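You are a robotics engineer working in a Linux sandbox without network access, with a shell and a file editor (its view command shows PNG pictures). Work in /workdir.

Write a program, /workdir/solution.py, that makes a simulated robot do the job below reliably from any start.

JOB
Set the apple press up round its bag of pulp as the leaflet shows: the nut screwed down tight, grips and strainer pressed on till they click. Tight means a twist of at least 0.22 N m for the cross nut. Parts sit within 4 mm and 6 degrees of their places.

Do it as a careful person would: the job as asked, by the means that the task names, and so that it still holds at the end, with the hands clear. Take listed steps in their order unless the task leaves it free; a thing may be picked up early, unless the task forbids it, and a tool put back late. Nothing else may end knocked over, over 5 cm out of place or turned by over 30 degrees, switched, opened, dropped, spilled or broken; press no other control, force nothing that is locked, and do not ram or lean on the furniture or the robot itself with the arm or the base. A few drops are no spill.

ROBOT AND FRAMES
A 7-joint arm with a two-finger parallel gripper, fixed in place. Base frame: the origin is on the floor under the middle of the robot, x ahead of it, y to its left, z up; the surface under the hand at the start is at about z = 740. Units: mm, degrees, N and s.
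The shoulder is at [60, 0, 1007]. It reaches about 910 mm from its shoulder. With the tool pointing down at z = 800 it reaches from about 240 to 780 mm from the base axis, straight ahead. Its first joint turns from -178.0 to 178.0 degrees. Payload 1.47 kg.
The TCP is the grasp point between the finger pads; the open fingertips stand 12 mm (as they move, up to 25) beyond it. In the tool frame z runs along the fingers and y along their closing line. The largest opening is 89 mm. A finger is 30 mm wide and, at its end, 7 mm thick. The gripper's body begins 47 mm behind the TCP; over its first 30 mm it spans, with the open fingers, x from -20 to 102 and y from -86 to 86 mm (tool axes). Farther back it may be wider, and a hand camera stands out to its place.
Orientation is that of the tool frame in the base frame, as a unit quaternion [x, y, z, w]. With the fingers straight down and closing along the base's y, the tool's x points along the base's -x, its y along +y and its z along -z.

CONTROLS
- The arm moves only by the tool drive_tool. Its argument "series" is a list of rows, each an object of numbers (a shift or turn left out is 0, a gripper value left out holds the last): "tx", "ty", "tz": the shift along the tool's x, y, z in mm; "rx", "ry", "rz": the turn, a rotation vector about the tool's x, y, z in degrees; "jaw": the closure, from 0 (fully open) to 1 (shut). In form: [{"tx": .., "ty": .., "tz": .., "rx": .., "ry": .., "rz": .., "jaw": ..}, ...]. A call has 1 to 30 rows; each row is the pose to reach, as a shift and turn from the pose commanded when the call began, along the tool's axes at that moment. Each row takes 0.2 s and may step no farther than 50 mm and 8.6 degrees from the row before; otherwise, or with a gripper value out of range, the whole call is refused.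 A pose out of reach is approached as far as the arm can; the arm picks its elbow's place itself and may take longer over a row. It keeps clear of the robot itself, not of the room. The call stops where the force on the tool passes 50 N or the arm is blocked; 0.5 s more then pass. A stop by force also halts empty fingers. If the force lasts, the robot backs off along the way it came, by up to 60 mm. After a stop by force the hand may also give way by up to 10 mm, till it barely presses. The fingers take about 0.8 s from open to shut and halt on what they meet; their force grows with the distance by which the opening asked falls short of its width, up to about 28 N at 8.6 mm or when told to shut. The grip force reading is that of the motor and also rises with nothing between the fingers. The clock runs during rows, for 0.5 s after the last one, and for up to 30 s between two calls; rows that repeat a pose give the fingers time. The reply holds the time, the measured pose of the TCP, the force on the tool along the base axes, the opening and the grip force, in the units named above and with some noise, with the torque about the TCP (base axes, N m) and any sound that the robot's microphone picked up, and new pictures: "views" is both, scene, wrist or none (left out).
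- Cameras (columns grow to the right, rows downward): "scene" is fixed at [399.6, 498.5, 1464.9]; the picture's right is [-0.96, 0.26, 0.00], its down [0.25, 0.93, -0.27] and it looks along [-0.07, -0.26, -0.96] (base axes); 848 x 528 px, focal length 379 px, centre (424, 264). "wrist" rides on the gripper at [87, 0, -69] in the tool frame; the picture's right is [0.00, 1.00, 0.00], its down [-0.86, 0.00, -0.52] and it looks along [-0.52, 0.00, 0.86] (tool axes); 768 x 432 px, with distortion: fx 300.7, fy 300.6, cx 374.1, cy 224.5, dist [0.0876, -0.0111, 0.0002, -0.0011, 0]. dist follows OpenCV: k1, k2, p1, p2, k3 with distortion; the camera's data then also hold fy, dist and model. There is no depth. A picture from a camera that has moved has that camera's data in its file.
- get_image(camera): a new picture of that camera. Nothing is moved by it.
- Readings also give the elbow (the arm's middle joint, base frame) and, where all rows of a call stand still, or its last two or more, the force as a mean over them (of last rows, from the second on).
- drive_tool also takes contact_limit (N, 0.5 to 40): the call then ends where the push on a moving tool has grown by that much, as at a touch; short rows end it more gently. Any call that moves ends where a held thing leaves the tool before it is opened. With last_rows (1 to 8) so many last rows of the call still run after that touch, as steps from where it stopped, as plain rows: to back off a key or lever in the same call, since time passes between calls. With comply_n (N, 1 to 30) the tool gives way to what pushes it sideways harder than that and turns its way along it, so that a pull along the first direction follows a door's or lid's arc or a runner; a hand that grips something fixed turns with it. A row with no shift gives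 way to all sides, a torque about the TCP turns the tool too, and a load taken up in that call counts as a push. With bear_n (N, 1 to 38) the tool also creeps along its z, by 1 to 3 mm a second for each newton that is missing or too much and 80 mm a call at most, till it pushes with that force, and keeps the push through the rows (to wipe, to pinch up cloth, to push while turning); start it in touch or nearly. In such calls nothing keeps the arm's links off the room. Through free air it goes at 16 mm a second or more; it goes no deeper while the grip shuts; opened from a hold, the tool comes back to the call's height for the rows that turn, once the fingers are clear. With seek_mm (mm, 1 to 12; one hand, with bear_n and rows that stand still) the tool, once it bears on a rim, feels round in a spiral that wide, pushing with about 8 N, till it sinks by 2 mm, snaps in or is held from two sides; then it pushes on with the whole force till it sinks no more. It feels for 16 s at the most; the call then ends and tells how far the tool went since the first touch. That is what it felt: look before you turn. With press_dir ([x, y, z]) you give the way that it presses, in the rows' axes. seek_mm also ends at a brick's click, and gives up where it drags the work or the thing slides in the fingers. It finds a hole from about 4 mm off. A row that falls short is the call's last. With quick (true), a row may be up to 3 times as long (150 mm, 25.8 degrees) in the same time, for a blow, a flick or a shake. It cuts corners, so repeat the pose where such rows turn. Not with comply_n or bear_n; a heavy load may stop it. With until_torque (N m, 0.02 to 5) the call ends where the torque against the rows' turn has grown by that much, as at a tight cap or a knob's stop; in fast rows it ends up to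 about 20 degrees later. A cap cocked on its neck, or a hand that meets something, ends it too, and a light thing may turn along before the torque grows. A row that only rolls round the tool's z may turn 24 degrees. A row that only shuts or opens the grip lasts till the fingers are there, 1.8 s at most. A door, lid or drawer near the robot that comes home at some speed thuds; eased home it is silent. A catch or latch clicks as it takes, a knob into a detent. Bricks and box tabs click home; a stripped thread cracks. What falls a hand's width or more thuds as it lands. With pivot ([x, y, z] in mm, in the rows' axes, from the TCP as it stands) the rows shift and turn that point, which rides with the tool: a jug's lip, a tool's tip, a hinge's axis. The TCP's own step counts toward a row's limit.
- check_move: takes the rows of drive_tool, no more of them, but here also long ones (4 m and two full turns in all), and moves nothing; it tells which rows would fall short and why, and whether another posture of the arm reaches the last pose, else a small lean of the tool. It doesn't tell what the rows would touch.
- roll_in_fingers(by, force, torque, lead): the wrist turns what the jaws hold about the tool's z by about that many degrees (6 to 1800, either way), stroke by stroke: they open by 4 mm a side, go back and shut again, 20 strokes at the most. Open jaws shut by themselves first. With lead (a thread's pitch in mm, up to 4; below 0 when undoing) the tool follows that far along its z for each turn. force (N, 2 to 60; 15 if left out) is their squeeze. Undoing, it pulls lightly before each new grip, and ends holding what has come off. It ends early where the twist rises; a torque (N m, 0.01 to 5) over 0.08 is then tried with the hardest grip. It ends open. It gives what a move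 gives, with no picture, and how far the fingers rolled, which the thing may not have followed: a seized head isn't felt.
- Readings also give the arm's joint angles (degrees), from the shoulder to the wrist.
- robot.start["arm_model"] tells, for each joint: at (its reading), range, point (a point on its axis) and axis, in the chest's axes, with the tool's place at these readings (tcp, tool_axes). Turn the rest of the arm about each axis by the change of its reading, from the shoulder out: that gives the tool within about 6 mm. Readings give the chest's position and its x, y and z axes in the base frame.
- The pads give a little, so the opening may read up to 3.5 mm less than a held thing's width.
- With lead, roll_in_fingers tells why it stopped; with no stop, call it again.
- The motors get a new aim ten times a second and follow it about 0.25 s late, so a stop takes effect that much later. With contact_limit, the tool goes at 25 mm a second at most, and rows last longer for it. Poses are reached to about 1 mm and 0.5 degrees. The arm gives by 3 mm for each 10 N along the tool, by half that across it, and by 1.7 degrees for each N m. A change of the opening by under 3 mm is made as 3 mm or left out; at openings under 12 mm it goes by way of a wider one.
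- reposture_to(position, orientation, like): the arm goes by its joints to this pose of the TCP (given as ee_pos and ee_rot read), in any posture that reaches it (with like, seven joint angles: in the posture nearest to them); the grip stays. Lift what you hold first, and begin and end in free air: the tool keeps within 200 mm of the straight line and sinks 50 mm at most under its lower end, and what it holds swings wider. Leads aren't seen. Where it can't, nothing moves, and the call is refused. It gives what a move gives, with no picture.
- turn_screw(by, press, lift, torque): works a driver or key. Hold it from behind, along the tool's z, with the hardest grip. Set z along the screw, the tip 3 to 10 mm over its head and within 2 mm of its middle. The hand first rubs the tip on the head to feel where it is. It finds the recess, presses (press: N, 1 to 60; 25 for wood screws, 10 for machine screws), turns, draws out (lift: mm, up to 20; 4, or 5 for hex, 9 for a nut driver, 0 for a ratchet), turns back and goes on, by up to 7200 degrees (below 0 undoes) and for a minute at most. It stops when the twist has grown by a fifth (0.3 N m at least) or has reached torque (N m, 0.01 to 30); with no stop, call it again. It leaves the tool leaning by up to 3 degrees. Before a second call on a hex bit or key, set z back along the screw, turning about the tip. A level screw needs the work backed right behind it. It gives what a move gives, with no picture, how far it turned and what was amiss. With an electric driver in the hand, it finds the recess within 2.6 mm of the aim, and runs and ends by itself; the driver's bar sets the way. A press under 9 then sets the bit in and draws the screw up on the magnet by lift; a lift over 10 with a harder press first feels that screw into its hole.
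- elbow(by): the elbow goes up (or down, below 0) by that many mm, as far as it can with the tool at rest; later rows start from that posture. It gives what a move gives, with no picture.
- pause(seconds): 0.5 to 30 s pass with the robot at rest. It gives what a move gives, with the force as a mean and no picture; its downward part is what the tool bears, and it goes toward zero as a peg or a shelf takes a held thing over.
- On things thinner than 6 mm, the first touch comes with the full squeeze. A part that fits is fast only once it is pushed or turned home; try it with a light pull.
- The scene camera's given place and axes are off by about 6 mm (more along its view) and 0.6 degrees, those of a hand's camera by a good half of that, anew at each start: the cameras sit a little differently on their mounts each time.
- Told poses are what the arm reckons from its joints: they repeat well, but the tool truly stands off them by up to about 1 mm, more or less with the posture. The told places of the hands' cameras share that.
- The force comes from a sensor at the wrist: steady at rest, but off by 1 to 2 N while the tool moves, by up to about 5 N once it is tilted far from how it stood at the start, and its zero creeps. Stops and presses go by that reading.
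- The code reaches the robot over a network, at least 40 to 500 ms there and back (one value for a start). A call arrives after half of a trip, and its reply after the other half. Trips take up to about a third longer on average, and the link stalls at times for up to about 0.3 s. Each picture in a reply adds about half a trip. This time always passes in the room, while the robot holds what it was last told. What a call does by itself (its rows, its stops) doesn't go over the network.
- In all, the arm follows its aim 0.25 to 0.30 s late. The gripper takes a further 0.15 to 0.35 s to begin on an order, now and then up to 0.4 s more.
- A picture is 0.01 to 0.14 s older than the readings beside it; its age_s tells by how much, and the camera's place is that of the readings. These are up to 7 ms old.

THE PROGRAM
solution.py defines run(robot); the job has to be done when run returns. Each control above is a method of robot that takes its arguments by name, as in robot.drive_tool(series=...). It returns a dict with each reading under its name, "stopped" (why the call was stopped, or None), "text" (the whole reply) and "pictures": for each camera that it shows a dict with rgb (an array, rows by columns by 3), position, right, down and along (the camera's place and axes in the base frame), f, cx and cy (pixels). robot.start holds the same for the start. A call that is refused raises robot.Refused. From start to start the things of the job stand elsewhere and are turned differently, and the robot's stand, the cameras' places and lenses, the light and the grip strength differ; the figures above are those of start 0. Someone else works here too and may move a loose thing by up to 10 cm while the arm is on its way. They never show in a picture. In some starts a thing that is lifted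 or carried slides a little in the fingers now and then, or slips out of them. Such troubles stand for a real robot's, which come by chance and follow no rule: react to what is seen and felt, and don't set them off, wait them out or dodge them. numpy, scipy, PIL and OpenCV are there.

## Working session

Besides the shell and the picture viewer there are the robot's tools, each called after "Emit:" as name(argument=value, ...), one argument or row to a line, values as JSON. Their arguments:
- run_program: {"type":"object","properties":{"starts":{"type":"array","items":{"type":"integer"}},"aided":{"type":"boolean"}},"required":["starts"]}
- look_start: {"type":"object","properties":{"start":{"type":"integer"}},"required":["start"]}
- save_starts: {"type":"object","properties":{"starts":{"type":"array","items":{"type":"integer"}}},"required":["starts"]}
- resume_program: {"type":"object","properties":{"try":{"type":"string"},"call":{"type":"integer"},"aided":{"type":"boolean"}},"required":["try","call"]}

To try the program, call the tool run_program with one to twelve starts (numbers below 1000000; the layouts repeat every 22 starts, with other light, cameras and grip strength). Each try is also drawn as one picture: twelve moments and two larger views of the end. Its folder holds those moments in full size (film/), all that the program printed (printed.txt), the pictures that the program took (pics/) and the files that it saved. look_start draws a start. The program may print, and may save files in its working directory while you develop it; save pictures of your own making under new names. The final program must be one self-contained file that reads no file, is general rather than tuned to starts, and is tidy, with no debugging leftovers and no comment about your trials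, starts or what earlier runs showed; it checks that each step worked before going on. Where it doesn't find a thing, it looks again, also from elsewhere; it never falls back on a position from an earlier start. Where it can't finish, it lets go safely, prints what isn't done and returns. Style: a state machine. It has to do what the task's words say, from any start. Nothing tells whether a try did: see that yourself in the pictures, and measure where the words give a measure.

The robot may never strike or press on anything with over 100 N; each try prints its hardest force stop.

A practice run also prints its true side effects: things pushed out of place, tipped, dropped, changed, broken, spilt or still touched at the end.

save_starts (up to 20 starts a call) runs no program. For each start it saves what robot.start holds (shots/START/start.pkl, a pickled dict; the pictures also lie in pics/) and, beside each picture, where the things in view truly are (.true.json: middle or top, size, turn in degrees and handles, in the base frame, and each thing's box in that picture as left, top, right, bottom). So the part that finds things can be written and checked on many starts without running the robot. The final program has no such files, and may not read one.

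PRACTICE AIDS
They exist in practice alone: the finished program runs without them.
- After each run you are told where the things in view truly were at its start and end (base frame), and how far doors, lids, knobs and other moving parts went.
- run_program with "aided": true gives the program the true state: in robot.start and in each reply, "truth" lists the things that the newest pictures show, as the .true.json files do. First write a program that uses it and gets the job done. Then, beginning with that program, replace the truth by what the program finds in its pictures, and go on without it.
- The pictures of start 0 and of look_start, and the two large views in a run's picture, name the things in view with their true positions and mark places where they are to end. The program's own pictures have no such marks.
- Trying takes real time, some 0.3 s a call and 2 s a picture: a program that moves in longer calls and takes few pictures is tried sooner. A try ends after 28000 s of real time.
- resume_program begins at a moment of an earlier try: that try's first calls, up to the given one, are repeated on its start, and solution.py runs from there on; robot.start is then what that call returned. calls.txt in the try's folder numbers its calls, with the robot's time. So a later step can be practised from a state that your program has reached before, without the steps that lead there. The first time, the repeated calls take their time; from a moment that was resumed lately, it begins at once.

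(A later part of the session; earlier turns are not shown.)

```bash
cd /workdir && ls && wc -l src/*.py && ls runs | tail -30 && cat dev/dbg.py dev/x.py
```

```text
__pycache__
build.sh
dev
keep
lg
pics
runs
shots
solution.py
src
start0
tmp
   193 src/a_geometry.py
   192 src/b_parts.py
   275 src/c_pictures.py
   256 src/d_finding.py
   226 src/e_arm.py
   322 src/f_planning.py
    86 src/g_steps.py
   577 src/h_job.py
  2127 total
026_start76
026_start77
027_start67
027_start73
027_start78
027_start79
027_start80
027_start81
027_start82
027_start83
027_start84
027_start85
027_start86
027_start87
028_start0
029_start86
030_start86
031_start7
032_start101
032_start73
032_start78
032_start79
032_start86
032_start88
032_start89
032_start90
032_start91
032_start92
032_start93
032_start94


# ================= dev only
import pickle, os, time
def _fmt(v):
    if isinstance(v,(float,np.floating)): return '%.2f'%v
    if isinstance(v,np.ndarray): return '['+' '.join('%.1f'%x if np.abs(v).max()>1.001 else '%.2f'%x for x in v.ravel())+']'
    return str(v)
LOG=[];SHOTS=[];CALLS=[0]
def _out(s):
    with open('log.txt','a') as f: f.write(s+'\n')
def _log(self,*v): _out('   '+' '.join(_fmt(x) for x in v))
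Job.log=_log
class Counting:
    def __init__(s,robot): s._r=robot;s.start=robot.start;s.Refused=robot.Refused;s.clock=0
    def __getattr__(s,name):
        if name.startswith('_'): raise AttributeError(name)
        f=getattr(s._r,name)
        def g(**k):
            CALLS[0]+=1
            try: r=f(**k)
            except s.Refused as e: _out(f'      REFUSED {name} {e}');raise
            s.clock=r.get('clock',s.clock)
            t=r['text']
            for key in r:
                if key not in KNOWN and not key.startswith('stopped') and r[key]: _out(f'      {name}.{key}: {str(r[key])[:300]}')
            if r.get('stopped') and 'contact_limit' not in k: _out(f'      STOP {name}: '+r['stopped'])
            return r
        return g
KNOWN={'stops so far','the tool went since the first touch',"joints allow a turn about the tool's z of",'mean force','stopped','text','taken','truth','pictures','clock','ee_pos','ee_rot','wrist_force','torque','width','grasp_force','joint angles','elbow','chest position','chest axes'}
def _state(job):
    ids={id(v):k for k,v in SHAPES.items()}
    d={k:v for k,v in job.__dict__.items() if k not in('robot','arm','planner','steps','survey')}
    return dict(d=d,left=len(job.steps),camera=job.arm.camera,aim=job.arm.aim,calls=CALLS[0])
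class _P(pickle.Pickler):
    def persistent_id(s,o):
        if isinstance(o,Shape):
            for k,v in SHAPES.items():
                if v is o: return k
            if o is FEET: return 'feet'
        if isinstance(o,type) and o.__name__ in globals() and o.__module__==__name__: return 'class:'+o.__name__
class _Dummy:
    survey=plan=carry=None
class _U(pickle.Unpickler):
    def find_class(s,m,n): return _Dummy if m=='__main__' else super().find_class(m,n)
    def persistent_load(s,k): return globals()[k[6:]] if k.startswith('class:') else FEET if k=='feet' else SHAPES[k]
def _dump(o,name):
    with open(name,'wb') as f: _P(f,2).dump(o)
def _load(name): return _U(open(name,'rb')).load()
def _wrap_state(name):
    f=getattr(Job,name)
    def g(self):
        _out(f'{name} #{CALLS[0]} t{self.robot.clock:.0f} w{time.time()-T0:.0f}'+(f' ODD {self.arm.joints}' if abs(self.arm.joints[2])>15 else ''))
        if name in SAVE_AT and self.site:
            _dump(_state(self),f'st{CALLS[0]}.pkl' if name!='recover' else f'st{CALLS[0]}r.pkl')
            if STOP(self,name): return None
        try: return f(self)
        except Trouble as e: _out(f'   TROUBLE {e}');raise
        except Exception as e:
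            import traceback;_out('   TROUBLE CRASH '+traceback.format_exc());raise
    setattr(Job,name,g)
_look=Arm.look
def _look2(self):
    p=_look(self);j=JOB[0]
    if 1:
        _dump(dict(told=p.told,mount=p.camera.mount,tool=self.pose,opening=self.opening,focal=p.focal,centre=p.centre,lens=p.lens,
               rgb=cv2.imencode('.png',p.rgb.astype(np.uint8))[1],site=j.site,held=j.held,hold=j.hold,move=j.move,drift=j.drift),f'look{CALLS[0]}.pkl')
    _out(f'      look {CALLS[0]}')
    return p
Arm.look=_look2
JOB=[None];T0=time.time();SAVE_AT=('plan','spin','lower','press_home','finish','carry','start_thread','recover')
STOP=lambda job,name:False
RESUME=None;EXTRA=None
def run(robot):
    if 'wrist' not in robot.start.get('pictures',{}): robot.start['pictures']=robot.get_image(camera='wrist')['pictures']
    job=JOB[0]=Job(Counting(robot))
    for n in STATES:
        if hasattr(Job,n): _wrap_state(n)
    if RESUME:
        s=_load(RESUME[0]);s['d'].pop('survey',0);job.__dict__.update(s['d']);job.steps=list(LEAFLET[len(LEAFLET)-s['left']:]);job.arm.camera=s['camera'];job.arm.aim=s['aim'];CALLS[0]=s['calls']
        if not hasattr(job.site,'spindle'): job.site.spindle=Thing('spindle',job.site.press.pose)
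        job.planner=Planner(job.site,job.arm.kinematics);job.survey=getattr(job,RESUME[1])
    job.run()
    if EXTRA: EXTRA(job)
STATES='survey plan search approach grasp tip lift carry line_up lower release inspect recover finish start_thread spin tighten press_home give_up set_aside put_back check_all'.split()
Job.TRIES=8
```

```bash
cd /workdir && cat src/a_geometry.py src/b_parts.py src/c_pictures.py
```

```text
"""Sets the apple press up round its bag of pulp, in the leaflet's order.

Lengths are in mm and angles in degrees; a pose is a 4 x 4 matrix in the base frame.
"""
import itertools

import cv2
import numpy as np
from scipy.spatial import ConvexHull
from scipy.spatial.transform import Rotation

BENCH_Z = 740.0
BENCH, WOOD, RED, GREEN, YELLOW, BLUE, DARK, WHITE, CLOTH, STEEL = range(10)


class Trouble(Exception):
    """A step didn't go as it should."""


# ---------------------------------------------------------------- poses

def shift(x=0.0, y=0.0, z=0.0):
    T = np.eye(4)
    T[:3, 3] = x, y, z
    return T


def turn(x=0.0, y=0.0, z=0.0):
    """The pose of a rotation vector."""
    T = np.eye(4)
    T[:3, :3] = cv2.Rodrigues(np.radians([x, y, z]))[0]
    return T


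def nudge(v):
    return shift(*v[:3]) @ turn(*v[3:6])


def about(point, motion):
    """The motion, made about this point."""
    return shift(*point) @ motion @ shift(*-np.asarray(point))


def inverse(T):
    out = np.eye(4)
    out[:3, :3] = T[:3, :3].T
    out[:3, 3] = -T[:3, :3].T @ T[:3, 3]
    return out


def apply(T, points):
    return np.asarray(points, float) @ T[:3, :3].T + T[:3, 3]


def as_vector(T):
    """The shift and rotation vector that nudge() turns into T."""
    return np.r_[T[:3, 3], Rotation.from_matrix(T[:3, :3]).as_rotvec(degrees=True)]


def length(v):
    return np.linalg.norm(v, axis=-1)


def unit(v):
    return v / np.maximum(length(v), 1e-9)[..., None]


def wrap(angle):
    return (angle + 180.0) % 360.0 - 180.0


def bearing(v):
    return np.degrees(np.arctan2(v[1], v[0]))


def angle_between(a, b):
    return np.degrees(np.arccos(np.clip(unit(a) @ unit(b), -1, 1)))


def blend(A, B, share):
    """The pose that share of the way from A to B."""
    return A @ nudge(as_vector(inverse(A) @ B) * share)


def nearest_on(way, point):
    """The pose on a way through poses that comes nearest to a point."""
    poses = []
    for A, B in zip(way, way[1:]):
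        span = (B - A)[:3, 3]
        poses.append(blend(A, B, np.clip((point - A[:3, 3]) @ span / (span @ span + 1e-9), 0, 1)))
    return min(poses, key=lambda pose: length(pose[:3, 3] - point))


# ---------------------------------------------------------------- shapes

def arc(radius, first=0.0, last=360.0, centre=(0.0, 0.0)):
    count = int(np.ceil(abs(last - first) / np.clip(55 / np.sqrt(radius), 5, 20)))
    a = np.radians(np.linspace(first, last, count + 1))
    return np.c_[np.cos(a), np.sin(a)] * radius + centre


def level(outline, z):
    return np.c_[outline, np.full(len(outline), float(z))]


def prism(outline, low, high):
    return np.r_[level(outline, low), level(outline, high)]


def box(xs, ys, zs):
    return np.array(list(itertools.product(xs, ys, zs)), float)


def lathe(*rings, centre=(0.0, 0.0)):
    """A convex turned body from (radius, height) pairs."""
    angles = np.radians(np.arange(0.5, 24, 1 if rings[0][0] < 20 else 0.5) * 15)
    circle = np.c_[np.cos(angles), np.sin(angles)]
    return np.vstack([level(circle * radius + centre, z) for radius, z in rings])


def sector(inner, outer, first, last, low, high):
    return prism(np.r_[arc(outer, first, last), arc(inner, first, last)[[0, -1]]], low, high)


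def centroid(hull):
    inside = hull.points.mean(0)
    cones = hull.points[hull.simplices] - inside
    return inside + np.average(cones.sum(1) / 4, 0, np.abs(np.linalg.det(cones)))


class Shape:
    """A rigid thing made of convex solids, each (corners, colour), and of marks on its faces,
    each (line, normal).  It knows its edges, what it hides and how far points are from it."""

    def __init__(self, solids, marks=(), step=3.0):
        hulls = [ConvexHull(corners) for corners, _ in solids]
        faces = [np.unique(hull.equations.round(5) + 0.0, axis=0) for hull in hulls]
        self.solids = [(hull.points[hull.vertices], colour) for hull, (_, colour) in zip(hulls, solids)]
        self.planes = np.vstack(faces).astype(np.float32)
        self.firsts = np.cumsum([0] + [len(f) for f in faces[:-1]])
        self.palette = sorted({colour for _, colour in solids} - {STEEL}) or [STEEL]
        self.corners = np.vstack([corners for corners, _ in self.solids])
        self.low, self.high = self.corners.min(0), self.corners.max(0)
        self.middle = (self.low + self.high) / 2
        self.radius = length(self.corners - self.middle).max()
        self.hull = ConvexHull(self.corners).equations
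        self.balance = np.average([centroid(hull) for hull in hulls], 0, [hull.volume for hull in hulls])
        edges = [edge for hull, (_, colour) in zip(hulls, solids) for edge in self._edges(hull, colour)]
        edges += [(a, b, normal, normal, -1, True) for line, normal in marks for a, b in zip(line, line[1:])]
        self._sample(edges, step)

    @staticmethod
    def _edges(hull, colour):
        for i, (triangle, neighbours) in enumerate(zip(hull.simplices, hull.neighbors)):
            for k, j in enumerate(neighbours):
                one, other = hull.equations[i, :3], hull.equations[j, :3]
                if i < j and one @ other < 0.99995:
                    a, b = hull.points[np.delete(triangle, k)]
                    yield a, b, one, other, colour, one @ other < 0.6

    def _sample(self, edges, step):
        rows = []
        for a, b, one, other, colour, sharp in edges:
            count = max(1, int(round(length(b - a) / step)))
            for share in (np.arange(count) + 0.5) / count:
                rows.append(np.r_[a + (b - a) * share, unit(b - a), one, other, colour, sharp])
        rows = np.array(rows)
        point, one, other = rows[:, 0:3], rows[:, 6:9], rows[:, 9:12]
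        cosine = (one * other).sum(1, keepdims=True)
        bare = np.ones(len(rows), bool)
        for normal, away in ((one, other), (other, one)):
            bare &= self.distance(point + 0.2 * normal - 0.3 * unit(away - cosine * normal)) > 0
        rows = rows[bare]
        self.points, self.tangents = rows[:, 0:3], rows[:, 3:6]
        self.normals = rows[:, 6:12].reshape(-1, 2, 3)
        self.colours, self.sharp = rows[:, 12].astype(int), rows[:, 13] > 0

    def distance(self, points):
        """A lower bound of each point's distance; below 0 inside."""
        height = points.astype(np.float32) @ self.planes[:, :3].T + self.planes[:, 3]
        return np.maximum.reduceat(height, self.firsts, axis=1).min(1)

    def first_hit(self, eye, points):
        """For the rays from the eye through the points: the share of the way at which each
        meets the shape (infinite if it doesn't), and the colour that it meets."""
        height = self.planes[:, :3] @ eye.astype(np.float32) + self.planes[:, 3]
        slope = (points - eye).astype(np.float32) @ self.planes[:, :3].T
        slope[slope == 0] = 1e-9
        share = -height / slope
        enter = np.maximum.reduceat(np.where(slope < 0, share, 0), self.firsts, axis=1)
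        leave = np.minimum.reduceat(np.where(slope > 0, share, np.inf), self.firsts, axis=1)
        enter[enter >= leave] = np.inf
        return enter.min(1), np.array([colour for _, colour in self.solids])[enter.argmin(1)]


# ---------------------------------------------------------------- the press and its parts
# A part's origin lies in its underside as assembled.  The press's origin is on the bench
# under the spindle, with the spout toward -x.

UP = np.array([0.0, 0.0, 1.0])
TRAY_Z, BAG_Z, SPINDLE_Z = 70.0, 150.0, 282.0
CRIB, PIN_Y, PEG_X, HUB_RADIUS, OUTLET_X, DISH_X = 38.0, 100.0, 58.0, 15.0, -138.7, -164.0


def ring(radius, z, centre=(0.0, 0.0), normal=UP):
    return level(arc(radius, centre=centre), z), normal


def press_shape():
    tray, rim = (TRAY_Z - 6, TRAY_Z), (TRAY_Z - 6, TRAY_Z + 12)
    solids = [(prism(arc(116.7), *tray), WHITE),
              (prism(arc(68), TRAY_Z, BAG_Z - 2), CLOTH),
              (box((-162, -110), (-25, 25), tray), WHITE),
              (box((-162, -159), (-25, 25), rim), WHITE),
              (box((-112.7, -108.7), (-33.7, 33.7), (0, 6)), DARK)]
    solids += [(sector(114, 117, a, a + 10.6, *rim), WHITE) for a in np.arange(32) * 10.5 - 168]
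    marks = [ring(6.8, TRAY_Z, (OUTLET_X, 0))]
    for side, colour in ((1, GREEN), (-1, RED)):
        solids += [(box((-162, -113), (22 * side, 25 * side), rim), WHITE),
                   (box((-200, -110), (29.7 * side, 33.7 * side), (0, 6)), DARK),
                   (prism(arc(8.5, centre=(0, PIN_Y * side)), TRAY_Z, TRAY_Z + 20), WHITE)]
        marks.append(ring(5.2, TRAY_Z + 20, (0, PIN_Y * side)))
        solids += [(sector(89.4, 100.2, a, a + 10, TRAY_Z - 1, TRAY_Z + 0.4) * [side, side, 1], colour)
                   for a in range(-60, 60, 10)]
    return Shape(solids, marks, step=5)


def feet_shape():
    return Shape([(apply(turn(z=a), corners), DARK) for a in (45, 135, 225, 315)
                  for corners in (box((112, 152), (-13, 13), (0, 10)), box((90, 128), (-8, 8), (5, 64)))], step=8)


def basket_shape(colour, lug_top):
    solids = [(sector(76.7, 84, 16.3 * k - 6.6, 16.3 * k + 6.6, 0, 105), WOOD) for k in range(-5, 6)]
    solids.append((box((71, 80), (-6.3, 6.3), (0, 105)), WOOD))
    solids += [(sector(84, 86, a, a + 11, low, low + 21), colour)
               for a in range(-88, 88, 11) for low in (15.5, 65.5)]
    marks = []
    for side in (1, -1):
        web = np.array([[4, 85.5], [22, 82.5], [6.8, 104.2], [4, 100]]) * [1, side]
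        solids += [(lathe((8, lug_top - 10), (8, lug_top), centre=(0, PIN_Y * side)), colour),
                   (prism(web, lug_top - 10, lug_top), colour)]
        marks.append(ring(5.0, lug_top, (0, PIN_Y * side)))
    return Shape(solids, marks, step=4)


def notched_bar(reach, low, high, underneath):
    """The solids and marks of a bar along x with two bevelled notches on top, and maybe underneath."""
    bevel, depth, half = 1.2, 4.0, (-11, 11)
    inner, outer, foot = CRIB - 11.5, CRIB + 11.5, low + bevel * underneath
    solids = [box((-reach, reach), half, (low + depth * underneath, high - depth))]
    solids += [np.r_[box((a, b), half, (foot, high - bevel)), box((a + bevel, b - bevel), half, (low, high))]
               for a, b in ((-reach, -outer), (-inner, inner), (outer, reach))]
    marks = []
    for side, (x, out) in itertools.product((1, -1), ((reach, 1), (outer, -1), (inner, 1))):
        base = (x + 0.05 * out, (foot if x == reach else high - depth) + 0.05, (out, 0, 0.5 * (x < reach)))
        for at, z, normal in ((x - bevel * out, high, UP), (x, high - bevel, (out, 0, 0.4)), base):
            marks.append((box((side * at,), half, (z,)), unit(np.multiply(normal, (side, 1, 1)))))
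    return [(corners, WOOD) for corners in solids], marks


def half_plate_shape():
    batten, (solids, marks) = shift(CRIB) @ turn(z=90), notched_bar(55, 13.55, 36, False)
    solids = [(apply(batten, corners), WOOD) for corners, _ in solids] + [(box((7.3, 69.1), (-9, 9), (0, 13.6)), WOOD)]
    solids += [(prism(np.r_[arc(74.4, 6.0, 89.3), [[0.9, 7.8]]] * [1, side], 0, 13.6), WOOD) for side in (1, -1)]
    return Shape(solids, [(apply(batten, line), batten[:3, :3] @ normal) for line, normal in marks])


def nut_shape():
    bar = np.r_[box((-68.6, 68.6), (-7.6, 7.6), (9.5, 17.8)), box((-68.6, 68.6), (-6.2, 6.2), (8.1, 19.2))]
    solids, marks = [(lathe((HUB_RADIUS, 0), (HUB_RADIUS, 24)), DARK), (bar, DARK)], [ring(6.6, 24), ring(6.6, 0, normal=-UP)]
    for centre in ((-PEG_X, 0), (PEG_X, 0)):
        solids.append((lathe((4.9, 18), (4.9, 37.8), (3.7, 39.8), centre=centre), STEEL))
        marks.append(ring(3.7, 39.9, centre))
    return Shape(solids, marks, step=2)


def dish_shape():
    angles = np.radians([90 * corner + a for corner in range(4) for a in (0.1, 30, 60, 89.9)])
    outward = np.c_[np.cos(angles), np.sin(angles)]
    profile = ((7.5, 0), (9.5, 2), (9.5, 42.9), (8.4, 44), (7.9, 44), (6.7, 42.8), (6.7, 3))
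    ribs = np.stack([level(np.sign(outward) * [40.5, 18.5] + radius * outward, z) for radius, z in profile], 1)
    walls = [np.r_[one, other] for one, other in zip(ribs, np.roll(ribs, 1, 0))]
    return Shape([(corners, BLUE) for corners in (prism(ribs[:, 0, :2], 0, 3), *walls)])


FEET = feet_shape()
RACK_HOLES, RACK_SEATS = (-55.0, 0.0, 55.0), {"pin": 4.0, "strainer": 31.0}
SHAPES = {
    "green half": basket_shape(GREEN, 76.0),
    "red half": basket_shape(RED, 86.8),
    "pin": Shape([(lathe((3.1, 0), (3.1, 80)), STEEL), (lathe((7.9, 79), (7.9, 97)), YELLOW),
                  (lathe((9.4, 96), (9.4, 100.5), (8, 102)), YELLOW)], step=2),
    "half plate": half_plate_shape(),
    "block": Shape(*notched_bar(60, 0, 24, True)),
    "thrust plate": Shape([(lathe((52, 0), (52, 7.8)), RED), (lathe((16.8, 7), (16.8, 26)), RED)],
                          [ring(7, 26), ring(7, 0, normal=-UP)]),
    "nut": nut_shape(),
    "grip": Shape([(lathe((12, 0), (12, 36), (10.5, 41), (6, 44)), YELLOW)], [ring(5.2, 0, normal=-UP)], step=2),
    "dish": dish_shape(),
    "strainer": Shape([(lathe((6.6, 0), (6.6, 13)), STEEL), (lathe((13.8, 12), (13.8, 36.5), (8, 41)), STEEL)], step=2),
    "rack": Shape([(box((-80, 80), (-18, 18), (0, 43)), WOOD)]),
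    "press": press_shape(),
    "spindle": Shape([(lathe((5.8, BAG_Z - 3), (5.8, SPINDLE_Z - 2), (4, SPINDLE_Z)), STEEL)], step=2),
}


def grounded(shape, down):
    """The pose in which a shape touches a level at z = 0 with this direction of it down."""
    pose = np.eye(4)
    pose[:3, :3] = Rotation.align_vectors([-UP], [down])[0].as_matrix()
    return shift(*-apply(pose, shape.middle)[:2], -apply(pose, shape.corners)[:, 2].min()) @ pose


def resting(shape, down):
    """The pose into which a shape rolls on a level at z = 0, if it is let go with this direction down."""
    down, hull = unit(np.array(down, float)), shape.hull
    for _ in range(250):
        lever = shape.corners[(shape.corners @ down).argmax()] - shape.balance
        down = unit(down - 0.01 * unit(lever - (lever @ down) * down))
    return grounded(shape, hull[(hull[:, :3] @ down).argmax(), :3])


# The sides on which a part may lie, the likely ones first.
BASKET_SIDES = [-UP, (1, 0, 0), (-1, 0, 0), UP]
SIDES = {"green half": BASKET_SIDES, "red half": BASKET_SIDES, "half plate": [-UP, UP, (-1, 0, 0.1)],
         "block": [-UP, (1, 0, 0), (0, 1, 0)], "thrust plate": [-UP, UP], "nut": [-UP, (0, 1, 0), UP],
         "grip": [-UP, (1, 0, 0), UP], "dish": [-UP, (1, 0, 0), (0, 1, 0), UP], "pin": [(1, 0, 0)], "strainer": [(1, 0, 0), UP]}
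USUAL_SIDES = {"nut": 2, "grip": 2, "pin": 0, "strainer": 0}
RESTS = {kind: [resting(SHAPES[kind], side) for side in sides] for kind, sides in SIDES.items()}
RESTS.update({kind: [np.eye(4)] for kind in ("rack", "press")})


class Thing:
    """A thing of the job and where it is; it unpacks as (shape, pose).  Once it is part of
    the assembly, its seat is where it is meant to be in the press's frame."""

    def __init__(self, kind, pose):
        self.kind, self.shape, self.pose, self.seat = kind, SHAPES[kind], pose, np.eye(4)
< truncated lines 340-390 >
...en from the bench's own, and a spread.
HUES = [(BENCH, (0.0, 0.0), (0.02, 0.02), 0.04), (WOOD, (0.33, -0.16), (0.47, -0.34), 0.065),
        (RED, (0.75, 0.12), (1.9, 0.0), 0.12), (GREEN, (-0.32, -0.26), (-0.75, -0.48), 0.08),
        (YELLOW, (0.22, -0.58), (0.5, -1.6), 0.11), (BLUE, (0.02, 0.42), (-0.55, 0.75), 0.08),
        (WHITE, (0.12, 0.21), (0.19, 0.07), 0.045), (CLOTH, (0.23, -0.03), (0.255, -0.09), 0.025)]
FINGERS_IN_VIEW = (0.0, 38.0, 104.0)


class Camera:
    """What is learnt of a camera: how it truly sits against its told pose, and how the bench looks in it."""

    def __init__(self):
        self.mount = np.eye(4)
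        self.bench = np.array([-0.15, -0.17, 4.95])

    def colours(self, rgb):
        """Each pixel's colour class."""
        logs = np.log(cv2.GaussianBlur(rgb, (0, 0), 0.7) + 8)
        tone = np.dstack([logs[..., 0] - logs[..., 1], logs[..., 2] - logs[..., 1], logs[..., 1]])
        red, blue = tone[..., 0], tone[..., 1]
        greenish = (np.abs(red + blue + 0.34) < 0.13) & (np.abs(red - blue) < 0.25) & (tone[..., 2] > 4.0)
        if greenish.mean() > 0.06:
            self.bench = np.median(tone[greenish], axis=0)
        tone -= self.bench.astype(np.float32)
        misfits = []
        for _, one, other, spread in HUES:
            span, off = np.float32(np.subtract(other, one)), tone[..., :2] - np.float32(one)
            misfits.append(length(off - np.clip(off @ span / (span @ span), 0, 1)[..., None] * span) / spread)
        colours = np.array([hue[0] for hue in HUES], np.uint8)[np.argmin(misfits, axis=0)]
        colours[(colours == WHITE) & (tone[..., 2] < -0.2)] = DARK
        colours[(rgb[..., 0] > 245) & (tone[..., 1] < -0.1) & (colours != YELLOW)] = WOOD
        return colours


class Picture:
    def __init__(self, data, camera):
        self.rgb = np.asarray(data["rgb"], np.float32)
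        self.camera, self.fingers = camera, []
        self.colours = camera.colours(self.rgb)
        self.told = shift(*data["position"])
        self.told[:3, :3] = Rotation.from_matrix(np.c_[data["right"], data["down"], data["along"]]).as_matrix()
        self.focal = np.array([data["f"], data.get("fy", data["f"])])
        self.centre = np.array([data["cx"], data["cy"]])
        self.lens = np.array(data.get("dist", np.zeros(5)), float)
        self.size = np.array(self.rgb.shape[1::-1])
        self.masks = {}

    @property
    def pose(self):
        return self.told @ self.camera.mount

    def mask(self, colours):
        """1 where the picture has one of the colours; steel may look white or dark."""
        key = frozenset(colours) | ({WHITE, DARK} if STEEL in colours else set())
        if key not in self.masks:
            self.masks[key] = cv2.GaussianBlur(np.isin(self.colours, list(key)).astype(np.float32), (0, 0), 0.7)
        return self.masks[key]

    def project(self, points):
        """Where points of the base frame show; far outside the picture for those that can't."""
        local = apply(inverse(self.pose), points)
        depth = np.maximum(local[..., 2], 1.0)
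        x, y = local[..., 0] / depth, local[..., 1] / depth
        k1, k2, p1, p2, k3 = self.lens
        r2 = np.minimum(x * x + y * y, 4.0)
        grow, near = 1 + r2 * (k1 + r2 * (k2 + r2 * k3)), r2 < 4.0
        bent = np.stack([x * grow + near * (2 * p1 * x * y + p2 * (r2 + 2 * x * x)),
                         y * grow + near * (p1 * (r2 + 2 * y * y) + 2 * p2 * x * y)], -1)
        return np.where(local[..., 2:] > 1.0, bent * self.focal + self.centre, -1e4)

    def holds(self, pixels, margin=2):
        return ((pixels >= margin) & (pixels <= self.size - 1 - margin)).all(-1)

    def on_level(self, pixels, z):
        """The points at height z that show at these pixels."""
        matrix = np.array([[self.focal[0], 0, self.centre[0]], [0, self.focal[1], self.centre[1]], [0, 0, 1]])
        flat = cv2.undistortPoints(np.asarray(pixels, float).reshape(-1, 1, 2), matrix, self.lens)
        rays, eye = level(flat.reshape(-1, 2), 1) @ self.pose[:3, :3].T, self.pose[:3, 3]
        return eye + rays * ((z - eye[2]) / np.minimum(rays[:, 2], -1e-3))[:, None]

    def uncovered(self, things):
        """1 where none of the things, each (shape, pose), nor the fingers cover the picture."""
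        free = np.ones(self.rgb.shape[:2], np.uint8)
        for shape, pose in [*things, *self.fingers]:
            for corners, _ in shape.solids:
                pixels = self.project(apply(pose, corners))
                pixels = pixels[self.holds(pixels, -900)]
                if len(pixels) > 2:
                    cv2.fillConvexPoly(free, cv2.convexHull(pixels.round().astype(np.int32)), 0)
        return cv2.erode(free, np.ones((5, 5), np.uint8)).astype(np.float32)


def sample(image, pixels):
    """The image's values at a two-dimensional array of pixel places."""
    if not pixels.size:
        return np.zeros(pixels.shape[:2] + image.shape[2:])
    return cv2.remap(image, np.ascontiguousarray(pixels, np.float32), None, cv2.INTER_LINEAR)


class Edges:
    """The edges of a shape that a picture can show past other things, each (shape, pose)."""

    def __init__(self, picture, shape, pose, others=()):
        self.picture, eye = picture, picture.pose[:3, 3]
        local_eye = apply(inverse(pose), eye)
        facing = np.einsum("nkj,nj->nk", shape.normals, unit(local_eye - shape.points))
        outline = (facing.min(1) <= 0) & (facing.max(1) > 0)
        index = np.flatnonzero(outline | shape.sharp & (facing.min(1) > 0.2))
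        index = index[picture.holds(picture.project(apply(pose, shape.points[index])), 4)]
        outward = np.cross(shape.tangents[index], shape.points[index] - local_eye)
        outward = unit(outward * np.sign((outward * shape.normals[index].sum(1)).sum(1) + 1e-9)[:, None])
        beside = outline[index] * 2.5 * length(shape.points[index] - local_eye) / picture.focal[0]
        lifted = shape.points[index] + 0.3 * unit(shape.normals[index].sum(1)) + outward * beside[:, None]
        share, behind = np.full(len(index), np.inf), np.full(len(index), BENCH)
        for screen, place in [(shape, pose), *picture.fingers, *others]:
            back = inverse(place)
            origin, targets = apply(back, eye), apply(back @ pose, lifted)
            near = length(np.cross(unit(targets - origin), screen.middle - origin)) < screen.radius
            near = np.flatnonzero(near & (share >= 1))
            if len(near):
                met, colour = screen.first_hit(origin, targets[near])
                nearer = met < share[near]
                share[near[nearer]], behind[near[nearer]] = met[nearer], colour[nearer]
        seen = share >= 1
        index = index[seen]
        self.points, self.colours = shape.points[index], shape.colours[index]
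        self.pixels = picture.project(apply(pose, self.points))
        along = unit(picture.project(apply(pose, self.points + 0.5 * shape.tangents[index])) - self.pixels)
        self.normals = along[:, ::-1] * [1, -1]
        moved = picture.project(apply(pose, self.points + 0.5 * outward[seen])) - self.pixels
        self.normals[(self.normals * moved).sum(1) < 0] *= -1
        self.outline = outline[index]
        self.standing_out = self.outline & np.isin(self.colours, shape.palette) & ~np.isin(behind[seen], shape.palette)
        self.palette = shape.palette

    def profiles(self, image, offsets):
        """The image along each normal, smoothed a little along the edge."""
        line = self.pixels[:, None] + self.normals[:, None] * offsets[None, :, None]
        side = (self.normals[:, ::-1] * [1, -1])[:, None]
        return sum(sample(image, line + k * side) for k in (-1, 0, 1)) / 3

    def by_colour(self, reach):
        """How far along each normal the shape's colours end, and where that is found."""
        offsets = np.arange(-reach - 2.0, reach + 2.01)
        values = self.profiles(self.picture.mask(self.palette), offsets)
        off, found = best_peaks(values[:, :-2] - values[:, 2:], offsets[1:-1], reach, 0.3)
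        return off, found & self.standing_out

    def by_contrast(self, reach):
        """How far along each normal the picture has an edge, and where one is found."""
        offsets = np.arange(-reach - 1.0, reach + 1.01, 0.5)
        values = self.profiles(self.picture.rgb, offsets)
        return best_peaks(length(values[:, 3:] - values[:, :-3]), (offsets[3:] + offsets[:-3]) / 2, reach, 12.0)

    def outline_marks(self):
        """Per outline point: 1 if the shape's colour is inside it and not outside, else less."""
        inside, outside = self.profiles(self.picture.mask(self.palette), np.array([-2.0, 2.5]))[self.standing_out].T
        return inside * (1 - outside)


def best_peaks(strength, offsets, reach, floor):
    """Per row, the offset of the peak that is strongest for its distance, and whether there is one."""
    middle = strength[:, 1:-1]
    peak = (middle >= strength[:, :-2]) & (middle > strength[:, 2:]) & (middle > floor)
    merit = peak * np.sqrt(np.abs(middle)) * np.exp(-(offsets[1:-1] / reach) ** 2)
    k, rows = merit.argmax(1) + 1, np.arange(len(strength))
    before, at, after = strength[rows, k - 1], strength[rows, k], strength[rows, k + 1]
    fine = 0.5 * (after - before) / np.maximum(2 * at - before - after, 1e-6)
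    return offsets[k] + np.clip(fine, -0.5, 0.5) * (offsets[1] - offsets[0]), peak.any(1)


COARSE = ((Edges.by_colour, 12), (Edges.by_colour, 7), (Edges.by_colour, 4))
WIDE = ((Edges.by_contrast, 6), (Edges.by_contrast, 4))
FINE = ((Edges.by_contrast, 3), (Edges.by_contrast, 2), (Edges.by_contrast, 1.5))


def sight_fingers(pictures, tool, opening):
    """Shifts the camera's mount till the open fingers, dark in all the pictures, show where they are.
    The tool's pose is that of the last picture."""
    picture, grey = pictures[-1], np.median([picture.rgb.mean(2) for picture in pictures], axis=0).astype(np.float32)
    rows = np.array([np.r_[point + [0, opening / 2, 0], outward] for a, b, outward in FINGER_OUTLINE
                     for point in np.linspace(a, b, 3 + int(length(np.subtract(a, b)) / 1.5))])
    rows = np.r_[rows, rows * [1, -1, 1, 1, -1, 1]]
    points, outward = apply(tool, rows[:, :3]), rows[:, 3:] @ tool[:3, :3].T
    for step, count in ((1.0, 8), (0.4, 4), (0.1, 5), (0.03, 4)):
        steps = step * np.arange(-count, count + 1)
        shifts = box(steps, steps, 2 * steps)
        moved, across = points - (shifts @ picture.pose[:3, :3].T)[:, None], max(step, 0.4) * outward
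        contrast = sample(grey, picture.project(moved + across)) - sample(grey, picture.project(moved - across))
        picture.camera.mount = picture.camera.mount @ shift(*shifts[np.sqrt(np.maximum(contrast, 0) + 2).sum(1).argmax()])


def fit(things, pictures, spread, frame, rounds, others=(), camera=None):
    """The rigid motion that lays the things' edges on those in the pictures.  It is sought in the given frame,
    with the spreads as its likely size.  With a camera, the turn of its mount about the fingers is fitted too."""
    spread = np.r_[spread, (0.3, 0.3, 0.3) if camera else ()]
    free, x = np.flatnonzero(spread), np.zeros(len(spread))
    mount = camera.mount if camera else None

    def motion(values):
        if camera:
            camera.mount = mount @ about(FINGERS_IN_VIEW, turn(*values[6:]))
        return frame @ nudge(values) @ inverse(frame)

    def misses(values):
        moved = motion(values)
        return np.concatenate([((picture.project(apply(moved, points)) - targets) * normals).sum(1)
                               for picture, points, targets, normals in pairs])

    for search, reach in rounds:
        pairs, moved = [], motion(x)
        placed = [(shape, moved @ pose) for shape, pose in things]
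        for picture, (k, (shape, pose)) in itertools.product(pictures, enumerate(things)):
            edges = Edges(picture, *placed[k], [*placed[:k], *placed[k + 1:], *others])
            off, found = search(edges, reach)
            targets = edges.pixels + edges.normals * off[:, None]
            pairs.append((picture, apply(pose, edges.points[found]), targets[found], edges.normals[found]))
        if sum(len(pair[1]) for pair in pairs) < 10:
            break
        miss = misses(x)
        slopes = np.array([(misses(x + 0.01 * np.eye(len(x))[k]) - miss) / 0.01 for k in free]).T
        step, prior = np.zeros(len(free)), 1 / spread[free] ** 2
        for scale in (0.6, 0.4, 0.3, 0.25, 0.25):
            weight = 0.3 / (1 + ((miss + slopes @ step) / (scale * reach)) ** 2)
            step = -np.linalg.solve(slopes.T @ (slopes * weight[:, None]) + np.diag(prior),
                                    slopes.T @ (weight * miss) + prior * x[free])
        x[free] += step
    return motion(x)


def centre_of(shape, pose):
    return apply(pose, shape.middle)


def refine(shape, pose, pictures, spread, rounds, others=()):
    """The pose fitted to the pictures; the spreads are along and about the base's axes."""
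    return fit([(shape, pose)], pictures, spread, shift(*centre_of(shape, pose)), rounds, others) @ pose


def best_of(shape, pose, motions, costs, picture, others):
    """The pose after that one of many small motions which lays most of the shape's edges on contrasts, for its cost."""
    edges, poses = Edges(picture, shape, pose, others), np.array(motions) @ pose
    if not len(edges.points):
        return pose
    pixels, smooth = picture.project(np.array([apply(one, edges.points) for one in poses])), cv2.GaussianBlur(picture.rgb, (0, 0), 0.6)
    contrast = length(sample(smooth, pixels + 1.2 * edges.normals) - sample(smooth, pixels - 1.2 * edges.normals))
    return poses[(np.sqrt(np.minimum(contrast / 30, 1)).mean(1) - costs).argmax()]


def likeness(shape, pose, pictures, others=()):
    """The share of the shape's outline that the pictures' colours bear out."""
    marks = np.concatenate([Edges(picture, shape, pose, others).outline_marks() for picture in pictures])
    return marks.sum() / (len(marks) + 4)


def edge_marks(shape, pose, pictures, others=()):
    """Per visible edge point of the shape: 1 if it lies on an edge in its picture, else less."""
    matches = [Edges(picture, shape, pose, others).by_contrast(2) for picture in pictures]
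    return np.concatenate([[], *(found * np.exp(-(off / 1.2) ** 2) for off, found in matches)])


def support(shape, pose, pictures, others=()):
    """The share of the shape's visible edges that lie on an edge in the pictures."""
    marks = edge_marks(shape, pose, pictures, others)
    return marks.sum() / (len(marks) + 4)


def best_refined(shape, guesses, pictures, spread, rounds, others):
    """The support and pose of that guess which the pictures' edges bear out best once it is fitted to them."""
    poses = [refine(shape, guess, pictures, spread, rounds, others) for guess in guesses]
    return max(((support(shape, pose, pictures, others), pose) for pose in poses), key=lambda pair: pair[0])
```

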